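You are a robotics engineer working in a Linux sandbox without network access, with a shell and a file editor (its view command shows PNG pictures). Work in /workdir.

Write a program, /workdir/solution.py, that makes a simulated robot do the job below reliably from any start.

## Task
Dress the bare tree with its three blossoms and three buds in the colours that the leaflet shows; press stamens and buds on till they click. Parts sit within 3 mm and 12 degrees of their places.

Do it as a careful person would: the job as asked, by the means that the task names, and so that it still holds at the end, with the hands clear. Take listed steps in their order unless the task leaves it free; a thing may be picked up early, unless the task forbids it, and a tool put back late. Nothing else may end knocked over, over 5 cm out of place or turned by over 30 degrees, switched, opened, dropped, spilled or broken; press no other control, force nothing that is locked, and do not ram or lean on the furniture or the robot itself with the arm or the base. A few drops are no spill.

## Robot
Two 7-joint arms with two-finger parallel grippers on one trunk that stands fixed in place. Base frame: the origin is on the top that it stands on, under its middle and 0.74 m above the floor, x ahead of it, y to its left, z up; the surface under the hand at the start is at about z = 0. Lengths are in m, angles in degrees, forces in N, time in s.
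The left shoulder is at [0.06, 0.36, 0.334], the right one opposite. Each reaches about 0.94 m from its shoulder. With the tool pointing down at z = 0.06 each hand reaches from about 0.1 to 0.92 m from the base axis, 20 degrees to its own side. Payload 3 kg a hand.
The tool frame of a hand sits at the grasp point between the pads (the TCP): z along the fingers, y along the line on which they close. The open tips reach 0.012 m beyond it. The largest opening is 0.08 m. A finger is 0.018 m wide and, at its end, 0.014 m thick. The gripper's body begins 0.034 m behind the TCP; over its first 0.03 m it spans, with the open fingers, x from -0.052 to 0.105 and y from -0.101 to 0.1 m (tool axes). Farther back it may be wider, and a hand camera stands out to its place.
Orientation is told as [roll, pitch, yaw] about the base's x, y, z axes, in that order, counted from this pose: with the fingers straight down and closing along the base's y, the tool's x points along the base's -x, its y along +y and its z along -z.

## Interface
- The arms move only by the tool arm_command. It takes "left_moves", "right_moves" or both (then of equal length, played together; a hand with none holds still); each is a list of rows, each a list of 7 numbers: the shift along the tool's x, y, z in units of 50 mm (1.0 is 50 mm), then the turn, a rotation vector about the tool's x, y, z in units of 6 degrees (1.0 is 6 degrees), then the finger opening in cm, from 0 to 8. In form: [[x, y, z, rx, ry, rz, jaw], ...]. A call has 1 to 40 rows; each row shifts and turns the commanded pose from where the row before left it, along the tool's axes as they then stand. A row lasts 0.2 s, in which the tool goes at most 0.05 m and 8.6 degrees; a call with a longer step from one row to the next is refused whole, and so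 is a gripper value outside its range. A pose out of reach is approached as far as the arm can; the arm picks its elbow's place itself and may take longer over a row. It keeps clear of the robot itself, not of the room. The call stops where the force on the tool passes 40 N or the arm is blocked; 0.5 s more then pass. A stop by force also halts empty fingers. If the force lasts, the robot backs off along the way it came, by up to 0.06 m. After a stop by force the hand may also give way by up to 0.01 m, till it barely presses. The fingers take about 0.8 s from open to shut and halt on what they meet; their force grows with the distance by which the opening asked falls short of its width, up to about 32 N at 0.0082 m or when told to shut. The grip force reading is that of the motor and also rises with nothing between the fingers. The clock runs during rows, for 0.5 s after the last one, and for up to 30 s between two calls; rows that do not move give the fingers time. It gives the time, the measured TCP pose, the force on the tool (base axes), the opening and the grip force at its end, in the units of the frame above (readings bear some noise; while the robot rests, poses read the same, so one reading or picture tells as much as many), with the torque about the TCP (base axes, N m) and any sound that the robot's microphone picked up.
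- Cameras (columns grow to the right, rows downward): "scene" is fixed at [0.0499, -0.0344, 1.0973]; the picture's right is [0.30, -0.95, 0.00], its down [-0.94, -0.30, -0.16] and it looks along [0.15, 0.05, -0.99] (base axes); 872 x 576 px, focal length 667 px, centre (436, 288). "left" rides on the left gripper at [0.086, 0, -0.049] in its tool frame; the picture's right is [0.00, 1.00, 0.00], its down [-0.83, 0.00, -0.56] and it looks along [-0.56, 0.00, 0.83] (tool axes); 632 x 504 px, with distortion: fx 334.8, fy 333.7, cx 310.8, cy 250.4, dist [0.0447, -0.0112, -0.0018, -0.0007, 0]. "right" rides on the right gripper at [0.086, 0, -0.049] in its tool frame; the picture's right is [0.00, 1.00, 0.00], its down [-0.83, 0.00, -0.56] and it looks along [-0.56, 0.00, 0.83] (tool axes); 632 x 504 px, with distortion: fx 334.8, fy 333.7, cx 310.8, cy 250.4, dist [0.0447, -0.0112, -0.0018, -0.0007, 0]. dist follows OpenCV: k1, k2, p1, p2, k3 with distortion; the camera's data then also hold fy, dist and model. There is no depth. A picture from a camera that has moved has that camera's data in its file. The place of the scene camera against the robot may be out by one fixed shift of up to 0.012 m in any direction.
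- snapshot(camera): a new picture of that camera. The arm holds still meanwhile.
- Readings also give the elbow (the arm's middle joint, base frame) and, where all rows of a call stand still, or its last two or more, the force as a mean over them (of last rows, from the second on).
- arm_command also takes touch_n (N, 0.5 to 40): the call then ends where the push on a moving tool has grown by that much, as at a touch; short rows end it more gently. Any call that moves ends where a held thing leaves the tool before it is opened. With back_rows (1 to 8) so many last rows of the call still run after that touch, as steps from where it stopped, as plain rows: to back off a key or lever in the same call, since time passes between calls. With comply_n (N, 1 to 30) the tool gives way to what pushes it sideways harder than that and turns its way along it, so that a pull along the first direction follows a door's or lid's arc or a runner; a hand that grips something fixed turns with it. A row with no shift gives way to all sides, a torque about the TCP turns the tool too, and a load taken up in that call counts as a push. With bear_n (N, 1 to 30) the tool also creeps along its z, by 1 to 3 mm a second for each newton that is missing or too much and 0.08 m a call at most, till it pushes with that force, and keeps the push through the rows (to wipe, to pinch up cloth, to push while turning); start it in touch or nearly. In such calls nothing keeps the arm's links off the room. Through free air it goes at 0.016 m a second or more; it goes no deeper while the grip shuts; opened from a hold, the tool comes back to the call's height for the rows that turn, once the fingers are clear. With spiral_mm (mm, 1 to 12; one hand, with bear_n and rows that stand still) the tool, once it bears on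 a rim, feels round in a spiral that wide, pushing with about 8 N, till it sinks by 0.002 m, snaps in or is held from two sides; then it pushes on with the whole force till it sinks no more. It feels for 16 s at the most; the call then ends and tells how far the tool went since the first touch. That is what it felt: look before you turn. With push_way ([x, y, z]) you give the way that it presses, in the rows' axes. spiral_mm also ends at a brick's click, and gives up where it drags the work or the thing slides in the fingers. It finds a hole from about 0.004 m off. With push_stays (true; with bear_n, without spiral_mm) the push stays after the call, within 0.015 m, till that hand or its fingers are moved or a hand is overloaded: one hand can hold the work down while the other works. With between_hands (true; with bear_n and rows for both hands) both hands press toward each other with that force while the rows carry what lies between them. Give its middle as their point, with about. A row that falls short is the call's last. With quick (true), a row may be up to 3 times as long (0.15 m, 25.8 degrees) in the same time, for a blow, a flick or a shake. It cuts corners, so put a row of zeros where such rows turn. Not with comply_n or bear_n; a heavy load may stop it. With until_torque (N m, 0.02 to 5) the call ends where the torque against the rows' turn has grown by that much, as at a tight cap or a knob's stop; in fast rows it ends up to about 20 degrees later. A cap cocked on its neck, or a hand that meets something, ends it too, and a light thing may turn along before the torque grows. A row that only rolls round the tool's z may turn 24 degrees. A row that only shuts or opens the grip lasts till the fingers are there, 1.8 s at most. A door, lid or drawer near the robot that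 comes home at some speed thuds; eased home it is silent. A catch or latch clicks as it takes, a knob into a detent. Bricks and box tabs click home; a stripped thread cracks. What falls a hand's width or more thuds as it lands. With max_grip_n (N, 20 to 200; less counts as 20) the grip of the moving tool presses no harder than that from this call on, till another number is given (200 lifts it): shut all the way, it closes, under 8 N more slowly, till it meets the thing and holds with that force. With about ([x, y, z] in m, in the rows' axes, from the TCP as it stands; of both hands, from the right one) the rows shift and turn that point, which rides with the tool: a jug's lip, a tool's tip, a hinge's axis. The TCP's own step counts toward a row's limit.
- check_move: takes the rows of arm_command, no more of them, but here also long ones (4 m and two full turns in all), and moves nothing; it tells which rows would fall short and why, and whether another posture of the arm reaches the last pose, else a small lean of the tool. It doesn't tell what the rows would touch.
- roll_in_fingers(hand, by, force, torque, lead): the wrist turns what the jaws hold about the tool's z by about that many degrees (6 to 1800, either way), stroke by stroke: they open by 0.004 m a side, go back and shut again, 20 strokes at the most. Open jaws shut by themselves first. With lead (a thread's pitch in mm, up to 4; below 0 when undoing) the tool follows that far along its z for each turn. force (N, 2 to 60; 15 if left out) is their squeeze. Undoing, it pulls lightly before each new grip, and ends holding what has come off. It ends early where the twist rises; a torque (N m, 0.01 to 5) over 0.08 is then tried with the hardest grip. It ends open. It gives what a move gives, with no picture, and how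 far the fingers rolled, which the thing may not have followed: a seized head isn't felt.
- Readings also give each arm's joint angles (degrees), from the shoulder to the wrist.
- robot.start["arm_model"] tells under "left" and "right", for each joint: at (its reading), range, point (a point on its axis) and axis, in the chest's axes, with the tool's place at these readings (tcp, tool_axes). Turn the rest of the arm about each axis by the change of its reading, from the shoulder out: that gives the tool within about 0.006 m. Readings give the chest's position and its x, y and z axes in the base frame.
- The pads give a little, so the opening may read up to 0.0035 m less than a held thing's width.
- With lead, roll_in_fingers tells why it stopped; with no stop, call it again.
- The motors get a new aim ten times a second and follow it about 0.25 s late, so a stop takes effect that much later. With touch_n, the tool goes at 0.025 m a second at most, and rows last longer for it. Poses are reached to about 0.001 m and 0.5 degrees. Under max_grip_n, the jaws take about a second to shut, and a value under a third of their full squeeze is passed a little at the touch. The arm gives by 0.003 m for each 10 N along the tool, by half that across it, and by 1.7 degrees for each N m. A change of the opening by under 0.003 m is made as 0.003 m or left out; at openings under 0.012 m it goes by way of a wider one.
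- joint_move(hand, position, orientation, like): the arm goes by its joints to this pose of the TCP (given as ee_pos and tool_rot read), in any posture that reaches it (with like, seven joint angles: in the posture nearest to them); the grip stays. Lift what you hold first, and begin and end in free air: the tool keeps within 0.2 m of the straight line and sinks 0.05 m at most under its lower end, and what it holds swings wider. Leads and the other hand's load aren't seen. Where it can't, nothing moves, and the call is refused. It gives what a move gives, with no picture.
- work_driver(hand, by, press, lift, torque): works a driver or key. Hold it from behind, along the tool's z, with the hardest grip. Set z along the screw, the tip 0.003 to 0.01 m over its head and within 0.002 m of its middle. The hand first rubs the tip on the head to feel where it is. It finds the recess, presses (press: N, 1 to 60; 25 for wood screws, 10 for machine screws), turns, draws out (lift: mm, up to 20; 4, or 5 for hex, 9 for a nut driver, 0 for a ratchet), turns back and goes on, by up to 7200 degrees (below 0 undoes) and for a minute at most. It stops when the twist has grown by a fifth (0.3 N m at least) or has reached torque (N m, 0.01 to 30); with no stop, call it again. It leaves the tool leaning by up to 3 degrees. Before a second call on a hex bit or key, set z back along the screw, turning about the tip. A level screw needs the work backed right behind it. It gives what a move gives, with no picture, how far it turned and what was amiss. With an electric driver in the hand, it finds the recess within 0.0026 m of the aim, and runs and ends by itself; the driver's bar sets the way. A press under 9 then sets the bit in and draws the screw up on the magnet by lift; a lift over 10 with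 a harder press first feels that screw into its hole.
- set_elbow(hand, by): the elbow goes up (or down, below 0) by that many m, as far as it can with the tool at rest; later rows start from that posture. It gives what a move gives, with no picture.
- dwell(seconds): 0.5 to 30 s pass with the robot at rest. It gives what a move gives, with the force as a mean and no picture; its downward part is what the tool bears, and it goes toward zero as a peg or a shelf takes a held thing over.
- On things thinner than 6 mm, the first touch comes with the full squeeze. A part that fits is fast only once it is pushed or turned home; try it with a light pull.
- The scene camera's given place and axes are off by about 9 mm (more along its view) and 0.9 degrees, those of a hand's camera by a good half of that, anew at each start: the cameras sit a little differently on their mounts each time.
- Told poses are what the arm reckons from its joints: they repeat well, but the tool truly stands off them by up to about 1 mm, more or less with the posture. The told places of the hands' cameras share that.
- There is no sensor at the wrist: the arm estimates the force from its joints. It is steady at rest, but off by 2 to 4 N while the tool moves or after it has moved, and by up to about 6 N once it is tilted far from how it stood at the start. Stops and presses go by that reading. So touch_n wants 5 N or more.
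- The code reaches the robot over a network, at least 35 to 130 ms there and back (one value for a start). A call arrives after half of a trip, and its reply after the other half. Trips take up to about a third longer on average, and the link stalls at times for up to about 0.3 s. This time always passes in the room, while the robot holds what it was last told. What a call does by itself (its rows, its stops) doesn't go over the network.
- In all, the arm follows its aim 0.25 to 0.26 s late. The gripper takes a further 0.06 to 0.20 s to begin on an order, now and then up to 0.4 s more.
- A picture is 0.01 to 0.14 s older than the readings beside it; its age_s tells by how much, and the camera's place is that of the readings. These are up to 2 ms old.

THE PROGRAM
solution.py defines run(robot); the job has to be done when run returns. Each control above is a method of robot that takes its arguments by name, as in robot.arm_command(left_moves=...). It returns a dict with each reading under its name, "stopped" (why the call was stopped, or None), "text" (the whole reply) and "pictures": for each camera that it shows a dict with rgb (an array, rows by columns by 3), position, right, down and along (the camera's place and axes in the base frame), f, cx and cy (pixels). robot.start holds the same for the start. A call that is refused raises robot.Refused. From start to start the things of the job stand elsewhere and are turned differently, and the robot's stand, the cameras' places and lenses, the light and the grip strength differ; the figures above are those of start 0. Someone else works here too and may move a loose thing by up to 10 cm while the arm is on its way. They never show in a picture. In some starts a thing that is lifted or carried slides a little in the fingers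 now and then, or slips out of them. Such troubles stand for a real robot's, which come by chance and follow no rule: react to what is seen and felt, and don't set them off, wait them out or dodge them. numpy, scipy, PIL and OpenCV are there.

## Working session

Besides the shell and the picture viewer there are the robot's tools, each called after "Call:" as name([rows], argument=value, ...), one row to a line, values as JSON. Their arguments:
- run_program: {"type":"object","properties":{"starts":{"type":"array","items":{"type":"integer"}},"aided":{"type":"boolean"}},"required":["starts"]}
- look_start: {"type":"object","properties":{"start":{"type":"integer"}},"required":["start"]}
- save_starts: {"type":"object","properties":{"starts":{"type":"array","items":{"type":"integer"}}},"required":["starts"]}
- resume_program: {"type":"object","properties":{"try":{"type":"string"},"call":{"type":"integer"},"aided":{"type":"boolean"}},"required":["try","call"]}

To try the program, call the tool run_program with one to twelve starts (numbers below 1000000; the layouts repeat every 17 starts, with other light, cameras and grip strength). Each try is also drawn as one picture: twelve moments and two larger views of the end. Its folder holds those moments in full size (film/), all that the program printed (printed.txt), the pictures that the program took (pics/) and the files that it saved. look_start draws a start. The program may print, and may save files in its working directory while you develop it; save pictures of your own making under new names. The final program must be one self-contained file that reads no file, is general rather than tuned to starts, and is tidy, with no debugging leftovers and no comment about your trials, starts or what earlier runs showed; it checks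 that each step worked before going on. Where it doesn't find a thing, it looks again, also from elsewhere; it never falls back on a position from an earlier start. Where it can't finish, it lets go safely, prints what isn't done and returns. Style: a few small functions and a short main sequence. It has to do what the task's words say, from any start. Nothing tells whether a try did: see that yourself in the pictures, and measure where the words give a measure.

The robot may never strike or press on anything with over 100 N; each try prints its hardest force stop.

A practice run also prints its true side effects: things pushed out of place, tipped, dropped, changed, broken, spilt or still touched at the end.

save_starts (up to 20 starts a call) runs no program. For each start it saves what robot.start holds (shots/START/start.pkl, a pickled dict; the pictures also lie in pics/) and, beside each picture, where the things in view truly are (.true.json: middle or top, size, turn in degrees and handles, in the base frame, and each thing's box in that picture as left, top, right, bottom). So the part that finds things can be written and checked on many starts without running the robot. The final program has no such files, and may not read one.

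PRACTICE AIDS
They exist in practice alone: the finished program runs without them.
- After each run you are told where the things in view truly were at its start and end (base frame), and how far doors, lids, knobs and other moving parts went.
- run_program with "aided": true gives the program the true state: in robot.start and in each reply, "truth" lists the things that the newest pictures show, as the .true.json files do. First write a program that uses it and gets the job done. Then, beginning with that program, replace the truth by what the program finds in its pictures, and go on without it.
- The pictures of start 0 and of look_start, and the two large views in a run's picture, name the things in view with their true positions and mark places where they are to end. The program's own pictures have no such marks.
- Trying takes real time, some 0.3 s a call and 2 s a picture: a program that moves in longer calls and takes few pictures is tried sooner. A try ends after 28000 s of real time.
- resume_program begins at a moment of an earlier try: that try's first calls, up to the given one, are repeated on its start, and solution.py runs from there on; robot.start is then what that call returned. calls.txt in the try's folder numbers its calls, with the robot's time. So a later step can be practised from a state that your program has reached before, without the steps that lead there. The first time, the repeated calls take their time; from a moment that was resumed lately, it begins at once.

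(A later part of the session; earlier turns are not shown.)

Call:
run_program(starts=[103,121,139,157,175,194,212,230,248], aided=true)

```text
start 103: the program ran to its end; ended at 71 s after 55 calls; force stops 0; side effects: none; picture: runs/009_start103/film.png
truly, at the start (base frame, m): large petal ring middle [0.311, 0.248, 0.018], turned 148.0 degrees; large petal ring middle [0.481, 0.21, 0.018], turned -18.0 degrees; small petal ring middle [0.479, 0.344, 0.017], turned -79.0 degrees; large petal ring middle [0.216, 0.285, 0.018], turned -40.0 degrees; small petal ring middle [0.293, 0.44, 0.008], turned 18.0 degrees; stamen middle [0.218, -0.08, 0.016], turned -179.0 degrees; flower bud middle [0.227, -0.181, 0.02], turned -2.0 degrees; stamen middle [0.439, 0.141, 0.016], turned -157.0 degrees; flower bud middle [0.206, -0.035, 0.02], turned 124.0 degrees; stamen middle [0.489, -0.004, 0.016], turned -158.0 degrees; flower bud middle [0.172, -0.285, 0.011], turned 31.0 degrees; blossom tree leaflet middle [0.63, 0.02, 0.133], turned -90.0 degrees; grey project board middle [0.35, 0.02, 0.005], turned -90.0 degrees; bare tree middle [0.322, 0.02, 0.087], turned -90.0 degrees
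truly, at the end (base frame, m): large petal ring middle [0.311, 0.248, 0.018], turned 148.0 degrees; large petal ring middle [0.481, 0.21, 0.018], turned -18.0 degrees; small petal ring middle [0.479, 0.344, 0.017], turned -79.0 degrees; large petal ring middle [0.216, 0.285, 0.018], turned -40.0 degrees; small petal ring middle [0.293, 0.44, 0.008], turned 18.0 degrees; stamen middle [0.218, -0.08, 0.016], turned -179.0 degrees; flower bud middle [0.227, -0.181, 0.02], turned -2.0 degrees; stamen middle [0.439, 0.141, 0.016], turned -157.0 degrees; flower bud middle [0.206, -0.035, 0.02], turned 124.0 degrees; stamen middle [0.489, -0.004, 0.016], turned -158.0 degrees; flower bud middle [0.172, -0.285, 0.011], turned 31.0 degrees

start 121: the program ran to its end; ended at 70 s after 55 calls; force stops 0; side effects: none; picture: runs/009_start121/film.png
truly, at the start (base frame, m): large petal ring middle [0.346, 0.254, 0.018], turned 14.0 degrees; small petal ring middle [0.214, 0.404, 0.017], turned -143.0 degrees; large petal ring middle [0.476, 0.102, 0.018], turned -74.0 degrees; small petal ring middle [0.281, 0.502, 0.008], turned 109.0 degrees; large petal ring middle [0.17, 0.223, 0.009], turned 14.0 degrees; small petal ring middle [0.625, 0.336, 0.008], turned -113.0 degrees; stamen middle [0.221, -0.287, 0.016], turned -41.0 degrees; flower bud middle [0.449, -0.081, 0.02], turned -65.0 degrees; stamen middle [0.474, -0.282, 0.016], turned -51.0 degrees; flower bud middle [0.185, -0.087, 0.01], turned 177.0 degrees; stamen middle [0.495, -0.109, 0.016], turned 105.0 degrees; flower bud middle [0.217, -0.246, 0.02], turned -111.0 degrees; blossom tree leaflet middle [0.625, 0.054, 0.133], turned -91.0 degrees; bare tree middle [0.322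, 0.07, 0.087], turned -90.0 degrees; grey project board middle [0.35, 0.07, 0.005], turned -90.0 degrees
truly, at the end (base frame, m): large petal ring middle [0.346, 0.254, 0.018], turned 14.0 degrees; small petal ring middle [0.214, 0.404, 0.017], turned -143.0 degrees; large petal ring middle [0.476, 0.102, 0.018], turned -74.0 degrees; small petal ring middle [0.281, 0.502, 0.008], turned 109.0 degrees; large petal ring middle [0.17, 0.223, 0.009], turned 14.0 degrees; small petal ring middle [0.625, 0.336, 0.008], turned -113.0 degrees; stamen middle [0.221, -0.287, 0.016], turned -41.0 degrees; flower bud middle [0.449, -0.081, 0.02], turned -65.0 degrees; stamen middle [0.474, -0.282, 0.016], turned -51.0 degrees; flower bud middle [0.185, -0.087, 0.01], turned 177.0 degrees; stamen middle [0.495, -0.109, 0.016], turned 105.0 degrees; flower bud middle [0.217, -0.246, 0.02], turned -111.0 degrees

start 139: the program ran to its end; ended at 73 s after 55 calls; force stops 0; side effects: none; picture: runs/009_start139/film.png
truly, at the start (base frame, m): large petal ring middle [0.482, -0.004, 0.018], turned -146.0 degrees; small petal ring middle [0.266, 0.275, 0.017], turned 60.0 degrees; large petal ring middle [0.317, 0.452, 0.009], turned 65.0 degrees; small petal ring middle [0.582, 0.317, 0.008], turned 87.0 degrees; large petal ring middle [0.192, 0.185, 0.014], turned 177.0 degrees; small petal ring middle [0.395, 0.267, 0.017], turned -54.0 degrees; stamen middle [0.341, -0.354, 0.016], turned 56.0 degrees; flower bud middle [0.373, -0.33, 0.02], turned -177.0 degrees; stamen middle [0.182, -0.229, 0.011], turned 180.0 degrees; flower bud middle [0.308, -0.202, 0.02], turned 96.0 degrees; stamen middle [0.431, 0.1, 0.016], turned -129.0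 degrees; flower bud middle [0.474, -0.236, 0.02], turned -67.0 degrees; blossom tree leaflet middle [0.63, 0.02, 0.133], turned -90.0 degrees; bare tree middle [0.322, 0.02, 0.087], turned -90.0 degrees; grey project board middle [0.35, 0.02, 0.005], turned -90.0 degrees
truly, at the end (base frame, m): large petal ring middle [0.482, -0.004, 0.018], turned -146.0 degrees; small petal ring middle [0.266, 0.275, 0.017], turned 60.0 degrees; large petal ring middle [0.317, 0.452, 0.009], turned 65.0 degrees; small petal ring middle [0.582, 0.317, 0.008], turned 87.0 degrees; large petal ring middle [0.192, 0.185, 0.014], turned 177.0 degrees; small petal ring middle [0.395, 0.267, 0.017], turned -54.0 degrees; stamen middle [0.341, -0.354, 0.016], turned 56.0 degrees; flower bud middle [0.373, -0.33, 0.02], turned -177.0 degrees; stamen middle [0.182, -0.229, 0.011], turned 180.0 degrees; flower bud middle [0.308, -0.202, 0.02], turned 96.0 degrees; stamen middle [0.431, 0.1, 0.016], turned -129.0 degrees; flower bud middle [0.474, -0.236, 0.02], turned -67.0 degrees

start 157: the program ran to its end; ended at 73 s after 55 calls; force stops 0; side effects: none; picture: runs/009_start157/film.png
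truly, at the start (base frame, m): large petal ring middle [0.477, 0.269, 0.018], turned -166.0 degrees; small petal ring middle [0.19, 0.207, 0.011], turned 49.0 degrees; large petal ring middle [0.471, 0.156, 0.018], turned 113.0 degrees; small petal ring middle [0.346, 0.459, 0.012], turned -46.0 degrees; large petal ring middle [0.192, 0.304, 0.015], turned 147.0 degrees; small petal ring middle [0.28, 0.262, 0.017], turned -38.0 degrees; stamen middle [0.297, -0.292, 0.016], turned -118.0 degrees; flower bud middle [0.52, -0.053, 0.01], turned 0.0 degrees; stamen middle [0.187, -0.147, 0.007], turned 112.0 degrees; flower bud middle [0.21, -0.308, 0.019], turned 110.0 degrees; stamen middle [0.224, 0.011, 0.016], turned -130.0 degrees; flower bud middle [0.172, -0.204, 0.011], turned -7.0 degrees; blossom tree leaflet middle [0.63, 0.07, 0.133], turned -90.0 degrees; bare tree middle [0.322, 0.07, 0.087], turned -90.0 degrees; grey project board middle [0.35, 0.07, 0.005], turned -90.0 degrees
truly, at the end (base frame, m): large petal ring middle [0.477, 0.269, 0.018], turned -166.0 degrees; small petal ring middle [0.19, 0.207, 0.011], turned 49.0 degrees; large petal ring middle [0.471, 0.156, 0.018], turned 113.0 degrees; small petal ring middle [0.346, 0.459, 0.012], turned -46.0 degrees; large petal ring middle [0.192, 0.304, 0.015], turned 147.0 degrees; small petal ring middle [0.28, 0.262, 0.017], turned -38.0 degrees; stamen middle [0.297, -0.292, 0.016], turned -118.0 degrees; flower bud middle [0.52, -0.053, 0.01], turned 0.0 degrees; stamen middle [0.187, -0.147, 0.007], turned 112.0 degrees; flower bud middle [0.21, -0.308, 0.019], turned 110.0 degrees; stamen middle [0.224, 0.011, 0.016], turned -130.0 degrees; flower bud middle [0.172, -0.204,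 0.011], turned -7.0 degrees

start 175: the program ran to its end; ended at 75 s after 55 calls; force stops 0; side effects: none; picture: runs/009_start175/film.png
truly, at the start (base frame, m): large petal ring middle [0.35, 0.18, 0.018], turned -90.0 degrees; small petal ring middle [0.24, 0.308, 0.017], turned -72.0 degrees; large petal ring middle [0.292, 0.411, 0.009], turned 98.0 degrees; small petal ring middle [0.437, 0.081, 0.017], turned 94.0 degrees; large petal ring middle [0.173, -0.13, 0.009], turned 44.0 degrees; small petal ring middle [0.396, 0.401, 0.008], turned -108.0 degrees; stamen middle [0.402, -0.201, 0.016], turned 5.0 degrees; flower bud middle [0.426, -0.121, 0.02], turned -44.0 degrees; stamen middle [0.474, -0.29, 0.016], turned 180.0 degrees; flower bud middle [0.266, -0.401, 0.02], turned 166.0 degrees; flower bud middle [0.268, -0.349, 0.02], turned -40.0 degrees; blossom tree leaflet middle [0.632, 0.017, 0.133], turned -90.0 degrees; grey project board middle [0.35, -0.03, 0.005], turned -90.0 degrees; bare tree middle [0.322, -0.03, 0.087], turned -90.0 degrees
truly, at the end (base frame, m): large petal ring middle [0.35, 0.18, 0.018], turned -90.0 degrees; small petal ring middle [0.24, 0.308, 0.017], turned -72.0 degrees; large petal ring middle [0.292, 0.411, 0.009], turned 98.0 degrees; small petal ring middle [0.437, 0.081, 0.017], turned 94.0 degrees; large petal ring middle [0.173, -0.13, 0.009], turned 44.0 degrees; small petal ring middle [0.396, 0.401, 0.008], turned -108.0 degrees; stamen middle [0.402, -0.201, 0.016], turned 5.0 degrees; flower bud middle [0.426, -0.121, 0.02], turned -44.0 degrees; stamen middle [0.474, -0.29, 0.016], turned 180.0 degrees; flower bud middle [0.266, -0.401, 0.02], turned 166.0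 degrees; stamen middle [0.38, -0.426, 0.007], turned 148.0 degrees; flower bud middle [0.268, -0.349, 0.02], turned -40.0 degrees

start 194: the program ran to its end; ended at 72 s after 55 calls; force stops 0; side effects: none; picture: runs/009_start194/film.png
truly, at the start (base frame, m): large petal ring middle [0.453, 0.378, 0.009], turned 158.0 degrees; small petal ring middle [0.316, 0.317, 0.017], turned 170.0 degrees; large petal ring middle [0.37, 0.153, 0.018], turned -13.0 degrees; small petal ring middle [0.263, 0.145, 0.017], turned -8.0 degrees; large petal ring middle [0.187, 0.17, 0.018], turned -62.0 degrees; small petal ring middle [0.221, 0.251, 0.017], turned -45.0 degrees; stamen middle [0.421, -0.207, 0.016], turned -57.0 degrees; flower bud middle [0.326, -0.296, 0.02], turned -37.0 degrees; flower bud middle [0.369, -0.215, 0.02], turned -169.0 degrees; flower bud middle [0.427, -0.058, 0.02], turned -142.0 degrees; blossom tree leaflet middle [0.577, -0.041, 0.133], turned -89.0 degrees
truly, at the end (base frame, m): large petal ring middle [0.453, 0.378, 0.009], turned 158.0 degrees; small petal ring middle [0.316, 0.317, 0.017], turned 170.0 degrees; large petal ring middle [0.37, 0.153, 0.018], turned -13.0 degrees; small petal ring middle [0.263, 0.145, 0.017], turned -8.0 degrees; large petal ring middle [0.187, 0.17, 0.018], turned -62.0 degrees; small petal ring middle [0.221, 0.251, 0.017], turned -45.0 degrees; stamen middle [0.421, -0.207, 0.016], turned -57.0 degrees; flower bud middle [0.326, -0.296, 0.02], turned -37.0 degrees; stamen middle [0.133, -0.146, 0.007], turned 117.0 degrees; flower bud middle [0.369, -0.215, 0.02], turned -169.0 degrees; stamen middle [0.17, -0.144, 0.016], turned -154.0 degrees; flower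 bud middle [0.427, -0.058, 0.02], turned -142.0 degrees

start 212: the program ran to its end; ended at 71 s after 55 calls; force stops 0; side effects: none; picture: runs/009_start212/film.png
truly, at the start (base frame, m): large petal ring middle [0.241, 0.506, 0.009], turned -70.0 degrees; small petal ring middle [0.208, 0.393, 0.017], turned 83.0 degrees; large petal ring middle [0.271, 0.295, 0.018], turned 34.0 degrees; small petal ring middle [0.491, 0.088, 0.017], turned 65.0 degrees; large petal ring middle [0.366, 0.536, 0.009], turned 153.0 degrees; small petal ring middle [0.413, 0.315, 0.017], turned 140.0 degrees; flower bud middle [0.516, -0.268, 0.01], turned 24.0 degrees; flower bud middle [0.457, -0.308, 0.019], turned 14.0 degrees; stamen middle [0.444, -0.097, 0.016], turned -127.0 degrees; flower bud middle [0.424, -0.183, 0.019], turned 100.0 degrees; blossom tree leaflet middle [0.63, 0.07, 0.133], turned -90.0 degrees
truly, at the end (base frame, m): large petal ring middle [0.241, 0.506, 0.009], turned -70.0 degrees; small petal ring middle [0.208, 0.393, 0.017], turned 83.0 degrees; large petal ring middle [0.271, 0.295, 0.018], turned 34.0 degrees; small petal ring middle [0.491, 0.088, 0.017], turned 65.0 degrees; large petal ring middle [0.366, 0.536, 0.009], turned 153.0 degrees; small petal ring middle [0.413, 0.315, 0.017], turned 140.0 degrees; flower bud middle [0.516, -0.268, 0.01], turned 24.0 degrees; flower bud middle [0.457, -0.308, 0.019], turned 14.0 degrees; stamen middle [0.444, -0.097, 0.016], turned -127.0 degrees; flower bud middle [0.424, -0.183, 0.019], turned 100.0 degrees

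start 230: the program ran to its end; ended at 70 s after 55 calls; force stops 0; side effects: none; picture: runs/009_start230/film.png
truly, at the start (base frame, m): large petal ring middle [0.48, 0.058, 0.018], turned 83.0 degrees; small petal ring middle [0.201, 0.358, 0.012], turned -8.0 degrees; large petal ring middle [0.409, 0.393, 0.009], turned -124.0 degrees; small petal ring middle [0.189, 0.278, 0.01], turned 95.0 degrees; large petal ring middle [0.302, 0.156, 0.018], turned 34.0 degrees; small petal ring middle [0.447, 0.194, 0.017], turned 80.0 degrees; stamen middle [0.466, -0.154, 0.016], turned 95.0 degrees; flower bud middle [0.325, -0.316, 0.019], turned 165.0 degrees; stamen middle [0.498, -0.015, 0.016], turned 154.0 degrees; flower bud middle [0.415, -0.384, 0.019], turned -98.0 degrees; stamen middle [0.177, -0.123, 0.007], turned 35.0 degrees; flower bud middle [0.251, -0.251, 0.019], turned -95.0 degrees; blossom tree leaflet middle [0.631, -0.052, 0.133], turned -91.0 degrees; bare tree middle [0.322, -0.03, 0.087], turned -90.0 degrees; grey project board middle [0.35, -0.03, 0.005], turned -90.0 degrees
truly, at the end (base frame, m): large petal ring middle [0.48, 0.058, 0.018], turned 83.0 degrees; small petal ring middle [0.201, 0.358, 0.012], turned -8.0 degrees; large petal ring middle [0.409, 0.393, 0.009], turned -124.0 degrees; small petal ring middle [0.189, 0.278, 0.01], turned 95.0 degrees; large petal ring middle [0.302, 0.156, 0.018], turned 34.0 degrees; small petal ring middle [0.447, 0.194, 0.017], turned 80.0 degrees; stamen middle [0.466, -0.154, 0.016], turned 95.0 degrees; flower bud middle [0.325, -0.316, 0.019], turned 165.0 degrees; stamen middle [0.498, -0.015, 0.016], turned 154.0 degrees; flower bud middle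 [0.415, -0.384, 0.019], turned -98.0 degrees; stamen middle [0.177, -0.123, 0.007], turned 35.0 degrees; flower bud middle [0.251, -0.251, 0.019], turned -95.0 degrees

start 248: the program ran to its end; ended at 72 s after 55 calls; force stops 0; side effects: none; picture: runs/009_start248/film.png
truly, at the start (base frame, m): large petal ring middle [0.454, 0.414, 0.009], turned -47.0 degrees; small petal ring middle [0.059, 0.226, 0.008], turned -51.0 degrees; large petal ring middle [0.588, 0.287, 0.009], turned 161.0 degrees; small petal ring middle [0.462, 0.043, 0.017], turned -109.0 degrees; large petal ring middle [0.149, 0.119, 0.009], turned -175.0 degrees; small petal ring middle [0.323, 0.34, 0.017], turned 155.0 degrees; stamen middle [0.396, -0.428, 0.007], turned 118.0 degrees; flower bud middle [0.388, -0.372, 0.02], turned 44.0 degrees; stamen middle [0.177, -0.089, 0.007], turned 35.0 degrees; flower bud middle [0.145, -0.219, 0.011], turned 25.0 degrees; stamen middle [0.317, -0.43, 0.007], turned -83.0 degrees; flower bud middle [0.22, -0.152, 0.02], turned 137.0 degrees; blossom tree leaflet middle [0.624, 0.004, 0.133], turned -88.0 degrees; bare tree middle [0.322, -0.03, 0.087], turned -90.0 degrees; grey project board middle [0.35, -0.03, 0.005], turned -90.0 degrees
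truly, at the end (base frame, m): large petal ring middle [0.454, 0.414, 0.009], turned -47.0 degrees; small petal ring middle [0.059, 0.226, 0.008], turned -51.0 degrees; large petal ring middle [0.588, 0.287, 0.009], turned 161.0 degrees; small petal ring middle [0.462, 0.043, 0.017], turned -109.0 degrees; large petal ring middle [0.149, 0.119, 0.009], turned -175.0 degrees; small petal ring middle [0.323, 0.34, 0.017], turned 155.0 degrees; stamen middle [0.396, -0.428, 0.007], turned 118.0 degrees; flower bud middle [0.388, -0.372, 0.02], turned 44.0 degrees; stamen middle [0.177, -0.089, 0.007], turned 35.0 degrees; flower bud middle [0.145, -0.219, 0.011], turned 25.0 degrees; stamen middle [0.317, -0.43, 0.007], turned -83.0 degrees; flower bud middle [0.22, -0.152, 0.02], turned 137.0 degrees
```

```bash
cd /workdir && ls -la . src runs && cat src/a_base.py && cat src/dev.py
```

```text
.:
total 92
drwxr-xr-x  8 agent agent  4096 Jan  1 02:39 .
drwxr-xr-x 22 root  root   4096 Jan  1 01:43 ..
-rw-r--r--  1 agent agent  2025 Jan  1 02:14 base.py
-rw-r--r--  1 agent agent  3284 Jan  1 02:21 cal.py
-rw-r--r--  1 agent agent  3414 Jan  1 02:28 exp1.py
-rw-r--r--  1 agent agent  3969 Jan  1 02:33 exp2.py
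-rw-r--r--  1 agent agent  1716 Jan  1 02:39 exp3.py
-rw-r--r--  1 agent agent  2069 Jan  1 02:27 geo.py
-rw-r--r--  1 agent agent   212 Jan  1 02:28 mk.sh
-rw-r--r--  1 agent agent   634 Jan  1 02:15 mont.py
drwxr-xr-x  2 agent agent  4096 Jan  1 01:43 pics
drwxr-xr-x 19 agent agent  4096 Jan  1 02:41 runs
-rw-r--r--  1 agent agent   982 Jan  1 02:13 sheet.py
drwxr-xr-x 19 agent agent  4096 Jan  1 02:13 shots
-rw-r--r--  1 agent agent   283 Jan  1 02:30 show.py
-rw-r--r--  1 agent agent 14370 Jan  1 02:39 solution.py
drwxr-xr-x  2 agent agent  4096 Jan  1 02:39 src
drwxr-xr-x  3 agent agent  4096 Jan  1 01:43 start0
-rw-r--r--  1 agent agent   639 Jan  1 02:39 t.py
drwxr-xr-x  2 agent agent  4096 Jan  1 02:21 tmp

runs:
total 76
drwxr-xr-x 19 agent agent 4096 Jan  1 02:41 .
drwxr-xr-x  8 agent agent 4096 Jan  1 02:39 ..
drwxr-xr-x  3 agent agent 4096 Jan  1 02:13 002_start1
drwxr-xr-x  4 agent agent 4096 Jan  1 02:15 003_start0
drwxr-xr-x  4 agent agent 4096 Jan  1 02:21 004_start0
drwxr-xr-x  4 agent agent 4096 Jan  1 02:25 005_start0
drwxr-xr-x  4 agent agent 4096 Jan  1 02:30 006_start0
drwxr-xr-x  4 agent agent 4096 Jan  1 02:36 007_start0
drwxr-xr-x  4 agent agent 4096 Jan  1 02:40 008_start17
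drwxr-xr-x  4 agent agent 4096 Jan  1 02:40 008_start23
drwxr-xr-x  4 agent agent 4096 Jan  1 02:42 009_start103
drwxr-xr-x  4 agent agent 4096 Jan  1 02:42 009_start121
drwxr-xr-x  4 agent agent 4096 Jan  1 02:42 009_start139
drwxr-xr-x  4 agent agent 4096 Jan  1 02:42 009_start157
drwxr-xr-x  4 agent agent 4096 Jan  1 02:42 009_start175
drwxr-xr-x  4 agent agent 4096 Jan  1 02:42 009_start194
drwxr-xr-x  4 agent agent 4096 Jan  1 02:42 009_start212
drwxr-xr-x  4 agent agent 4096 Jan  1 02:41 009_start230
drwxr-xr-x  4 agent agent 4096 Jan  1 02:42 009_start248

src:
total 24
drwxr-xr-x 2 agent agent  4096 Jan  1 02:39 .
drwxr-xr-x 8 agent agent  4096 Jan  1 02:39 ..
-rw-r--r-- 1 agent agent 10848 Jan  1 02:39 a_base.py
-rw-r--r-- 1 agent agent  1806 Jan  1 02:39 dev.py
"""Dress the blossom tree as its leaflet shows.

The hand cameras survey the table, read the leaflet and are calibrated on the pot's gravel.
Each part is then stood upright on a free spot if need be, gripped from above, measured in
the fingers and put on its peg; stamens and buds are pressed till they click.
Lengths are in metres and angles in degrees.
"""
import itertools
from dataclasses import dataclass, field

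import cv2
import numpy as np
from scipy.optimize import least_squares
from scipy.spatial.transform import Rotation

UP = np.array([0.0, 0.0, 1.0])
TOOL_DOWN = np.diag([-1.0, 1.0, -1.0])
CAMERA_AT = np.array([0.086, 0.0, -0.049])
CAMERA_LOOKS = np.array([-0.5625, 0.0, 0.8268])
TIP = 0.012


class Trouble(Exception):
    """A step did not work out; the caller looks again and tries anew."""


# ---------------------------------------------------------------- geometry

def unit(v):
    v = np.asarray(v, float)
    return v / np.linalg.norm(v, axis=-1, keepdims=True)


def length(v):
    return np.linalg.norm(v, axis=-1)


def angle(a, b):
    return np.degrees(np.arccos(np.clip(np.sum(unit(a) * unit(b), -1), -1, 1)))


def heading(v):
    return np.degrees(np.arctan2(v[..., 1], v[..., 0]))


def wrap(degrees, period=360):
    return (degrees + period / 2) % period - period / 2


def turn(axis, degrees):
    return Rotation.from_rotvec(np.multiply.outer(np.radians(degrees), axis)).as_matrix()


def attitude(yaw, pitch=0.0, roll=0.0):
    """Tool axes; a positive pitch raises the camera's side of the hand."""
    angles = np.stack(np.broadcast_arrays(roll, pitch, yaw), -1)
    return Rotation.from_euler('xyz', angles, degrees=True).as_matrix() @ TOOL_DOWN


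def frame_along(axis):
    """Axes whose z lies along the given one, by the shortest turn from upright."""
    hinge = np.cross(UP, axis) + [1e-9, 0, 0]
    return turn(unit(hinge), angle(UP, axis))


def grid(*values):
    return np.array(list(itertools.product(*values)), float)


@dataclass
class Pose:
    """A place and its axes (as columns), or a stack of them."""
    p: np.ndarray
    R: np.ndarray

    def __getitem__(self, index):
        return Pose(self.p[index], self.R[index])

    def outer(self, points):
        return np.asarray(points) @ np.swapaxes(self.R, -1, -2) + self.p[..., None, :]

    def at(self, point):
        return self.p + self.R @ np.asarray(point, float)

    def inner(self, points):
        return (points - self.p) @ self.R

    def shifted(self, by):
        return Pose(self.p + by, self.R)

    def backed(self, distance):
        return self.shifted(-distance * self.R[..., 2])


def stack(poses):
    return Pose(np.array([a.p for a in poses]), np.array([a.R for a in poses]))


def aimed_at(target, distance, R):
    """The tool pose with these axes whose camera sees the target from that far."""
    return Pose(target - np.asarray(distance)[..., None] * (R @ CAMERA_LOOKS) - R @ CAMERA_AT, R)


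class Picture:
    """One picture with its camera; `mount` corrects the told place and axes of that camera."""

    def __init__(self, data, mount=np.zeros(6)):
        self.rgb = np.ascontiguousarray(data['rgb'])
        self.focus = np.array([data['f'], data.get('fy', data['f'])])
        self.middle = np.array([data['cx'], data['cy']])
        self.dist = np.array(data.get('dist', np.zeros(5)), float)
        axes = np.column_stack([data['right'], data['down'], data['along']])
        self.told = Pose(np.array(data['position']), Rotation.from_matrix(axes).as_matrix())
        self.remount(mount)

    def remount(self, mount):
        self.camera = Pose(self.told.at(mount[:3]), self.told.R @ Rotation.from_rotvec(mount[3:6]).as_matrix())

    def project(self, points):
        q = self.camera.inner(np.asarray(points))
        x, y = np.moveaxis(np.clip(q[..., :2] / np.maximum(q[..., 2:], 1e-3), -1.6, 1.6), -1, 0)
        r, (k1, k2, p1, p2, k3) = x * x + y * y, self.dist
        gain = 1 + r * (k1 + r * (k2 + r * k3))
        bent = [x * gain + 2 * p1 * x * y + p2 * (r + 2 * x * x), y * gain + p1 * (r + 2 * y * y) + 2 * p2 * x * y]
        return np.stack(bent, -1) * self.focus + self.middle

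    def bearings(self, pixels):
        """Rays through the pixels, in the camera's axes."""
        flat = (np.asarray(pixels, float).reshape(-1, 1, 2) - self.middle) / self.focus
        flat = cv2.undistortPoints(flat, np.eye(3), self.dist)[:, 0]
        return np.c_[flat, np.ones(len(flat))]

    def meet(self, bearings, height):
        rays = bearings @ self.camera.R.T
        return self.camera.p + rays * ((height - self.camera.p[2]) / np.minimum(rays[:, 2:], -1e-3))

    def on_level(self, pixels, height):
        return self.meet(self.bearings(pixels), height)

    def shows(self, pixels, margin=2):
        return np.all((pixels > margin) & (pixels < np.array(self.rgb.shape[1::-1]) - 1 - margin), -1)

    def sample(self, points):
        """The colours at a two-dimensional array of places."""
        return lookup(self.rgb, self.project(points))


def lookup(image, pixels):
    return cv2.remap(image, pixels.astype(np.float32), None, cv2.INTER_LINEAR, borderMode=cv2.BORDER_REPLICATE)


# ---------------------------------------------------------------- arms

class Chain:
    """The joints of one arm, from the robot's own model; all methods take stacks."""

    def __init__(self, start, name):
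        model = start['arm_model'][name]
        chest = Pose(np.array(start['chest position']), np.array(start['chest axes']).T)
        self.rest = np.array(model['at'])
        self.low, self.high = np.array(model['range']).T
        self.points = chest.outer(model['point'])
        self.axes = unit(model['axis']) @ chest.R.T
        self.tool = Pose(chest.at(model['tcp']), chest.R @ np.array(model['tool_axes']).T)
        self.shoulder = self.points[0]
        self.sense = np.sign(self.axes[0, 2])

    def forward(self, joints):
        """Joint places, joint axes and tool poses."""
        R, shift, points, axes = np.tile(np.eye(3), (len(joints), 1, 1)), np.zeros((len(joints), 3)), [], []
        for point, axis, change in zip(self.points, self.axes, (joints - self.rest).T):
            points.append(R @ point + shift)
            axes.append(R @ axis)
            R = R @ turn(axis, change)
            shift = points[-1] - R @ point
        return np.stack(points, 1), np.stack(axes, 1), Pose(R @ self.tool.p + shift, R @ self.tool.R)

    def guess(self, poses):
        bearing = heading(poses.backed(0.2).p - self.shoulder)
        twist = self.sense * (bearing - heading(poses.R[..., 1]) + 90)
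        middle = (self.low[6] + self.high[6]) / 2
        joints = np.tile([0.0, 5, 0, 135, 0, 45, 0], (len(bearing), 1))
        joints[:, 0], joints[:, 6] = self.sense * bearing, middle + wrap(twist - middle)
        return joints

    def solve(self, poses, seed=None):
        """Joint angles with the elbow up and away from the limits, and whether they reach."""
        joints = self.guess(poses) if seed is None else np.array(np.broadcast_to(seed, (len(poses.p), 7)))
        tidy = np.array([0, 0, 1.0, 0, 0.4, 0, 0]) * 1e-4
        for step in range(40):
            points, axes, tool = self.forward(joints)
            twist = Rotation.from_matrix(poses.R @ tool.R.transpose(0, 2, 1)).as_rotvec()
            miss = np.c_[poses.p - tool.p, 0.3 * twist]
            slope = np.concatenate([np.cross(axes, tool.p[:, None] - points), 0.3 * axes], 2)
            over = joints - np.clip(joints, self.low + 12, self.high - 12)
            limit, ease = 2e-3 * (over != 0), 1.0 if step < 30 else 0.01
            stiff = ease * (tidy + limit) + 1e-3
            pull = (slope @ miss[..., None])[..., 0] - ease * np.radians(tidy * joints + limit * over)
            normal = slope @ slope.transpose(0, 2, 1) + stiff[:, None] * np.eye(7)
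            change = np.degrees(np.linalg.solve(normal, pull[..., None])[..., 0])
            change /= np.maximum(1, abs(change).max(1, keepdims=True) / 20)
            joints = np.clip(joints + change, self.low + 3, self.high - 3)
        return joints, length(miss) < 0.001


class Arm:
    """Commands for one hand. `state` is the newest reply, which both arms share."""

    def __init__(self, robot, name, state):
        self.robot, self.name, self.state = robot, name, state
        self.chain = Chain(robot.start, name)
        self.side = np.sign(self.chain.shoulder[1])
        self.aim, self.jaw, self.mount = self.pose, self.width, np.zeros(6)
        self.load = None

    def read(self, key):
        return np.array(self.state[f'{self.name}_{key}'], float)

    @property
    def pose(self):
        return Pose(self.read('ee_pos'), attitude(*self.read('tool_rot')[::-1]))

    @property
    def joints(self):
        return self.read('joint angles')

    @property
    def width(self):
        return float(self.read('width'))

    def arrived(self, goal):
        now = self.pose
        return length(now.p - goal.p) < 0.004 and max(angle(now.R.T, goal.R.T)) < 3

    def note(self, reply, goal):
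        self.state.update(reply, heard=reply.get('heard'))
        self.aim = goal if not reply['stopped'] and self.arrived(goal) else self.pose

    def command(self, rows, goal, **options):
        moves = [[*map(float, row), float(np.clip(self.jaw * 100, 0, 8))] for row in rows]
        self.note(self.robot.arm_command(**{f'{self.name}_moves': moves}, **options), goal)

    def glide(self, goal, step=0.012, **options):
        """Move along a straight line; tells whether the tool got there."""
        start = self.aim
        twist = Rotation.from_matrix(start.R.T @ goal.R).as_rotvec(degrees=True)
        count = int(np.clip(np.ceil(max(length(goal.p - start.p) / step, length(twist) / 4)), 1, 40))
        rows = []
        for i in range(count):
            R = start.R @ Rotation.from_rotvec(twist * i / count, degrees=True).as_matrix()
            rows.append([*(R.T @ (goal.p - start.p) / count / 0.05), *(twist / count / 6)])
        self.command(rows, goal, **options)
        return not self.state['stopped'] and self.arrived(goal)

    def swing(self, goal, joints):
        """Move by the joints; tells whether the tool got there."""
        angles = Rotation.from_matrix(goal.R @ TOOL_DOWN).as_euler('xyz', degrees=True)
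        try:
            reply = self.robot.joint_move(hand=self.name, position=goal.p.tolist(),
                                          orientation=angles.tolist(), like=joints.tolist())
        except self.robot.Refused:
            return False
        self.note(reply, goal)
        return not reply['stopped'] and self.arrived(goal)

    def set_jaw(self, width):
        self.jaw = width
        self.command([np.zeros(6)], self.aim)

    def look(self):
        return Picture(self.robot.snapshot(camera=self.name)['pictures'][self.name], self.mount)




import pickle, time
np.set_printoptions(suppress=True, precision=4, linewidth=200)
import builtins
_log=[]
def print(*a, **k):
    if not _log: _log.append(open('log.txt','w'))
    builtins.print(*a, file=_log[0], flush=True)
class Spy:
    def __init__(s, robot):
        s.r = robot; s.start = robot.start; s.Refused = robot.Refused; s.D = []; s.n = 0; s.last = robot.start; s.tag=''; s.truth=robot.start.get('truth')
    def __getattr__(s, name):
        f = getattr(s.r, name)
        def call(**kw):
            try: o = f(**kw)
            except s.Refused as e:
                s.n += 1; print(f'   [{s.n}] REFUSED', name, str(e)[:200], {k: np.round(v, 3).tolist() if k != 'hand' else v for k, v in kw.items() if 'moves' not in k}); raise
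            s.n += 1
            if name == 'snapshot':
                h = kw['camera']; s.truth = o.get('truth')
                s.D.append(dict(n=s.n, h=h, pic=o['pictures'][h], truth=o.get('truth'), tag=s.tag, state={k: v for k, v in s.last.items() if k not in ('pictures', 'text', 'truth', 'arm_model')}))
            elif 't' in o:
                s.last = o
                h = kw.get('hand') or ('left' if 'left_moves' in kw else 'right')
                extra = ''
                if name == 'joint_move':
                    extra = f"err {np.linalg.norm(np.array(o[h+'_ee_pos'])-kw['position'])*1000:.1f} dq {np.abs(np.array(o[h+'_joint angles'])-kw['like']).max():.1f} J {np.round(o[h+'_joint angles']).astype(int).tolist()}"
                print(f"   [{s.n}] t={o['t']} {name[:5]} {h} {o[h+'_ee_pos']} {o[h+'_tool_rot']} F{o[h+'_ft_force']} w={o[h+'_width']} {extra} {(o['stopped'] or '')[:90]} {'HEARD '+str(o['heard']) if 'heard' in o else ''}")
            return o
        return call
    def save(s): pickle.dump(s.D, open('D.pkl', 'wb'))
```

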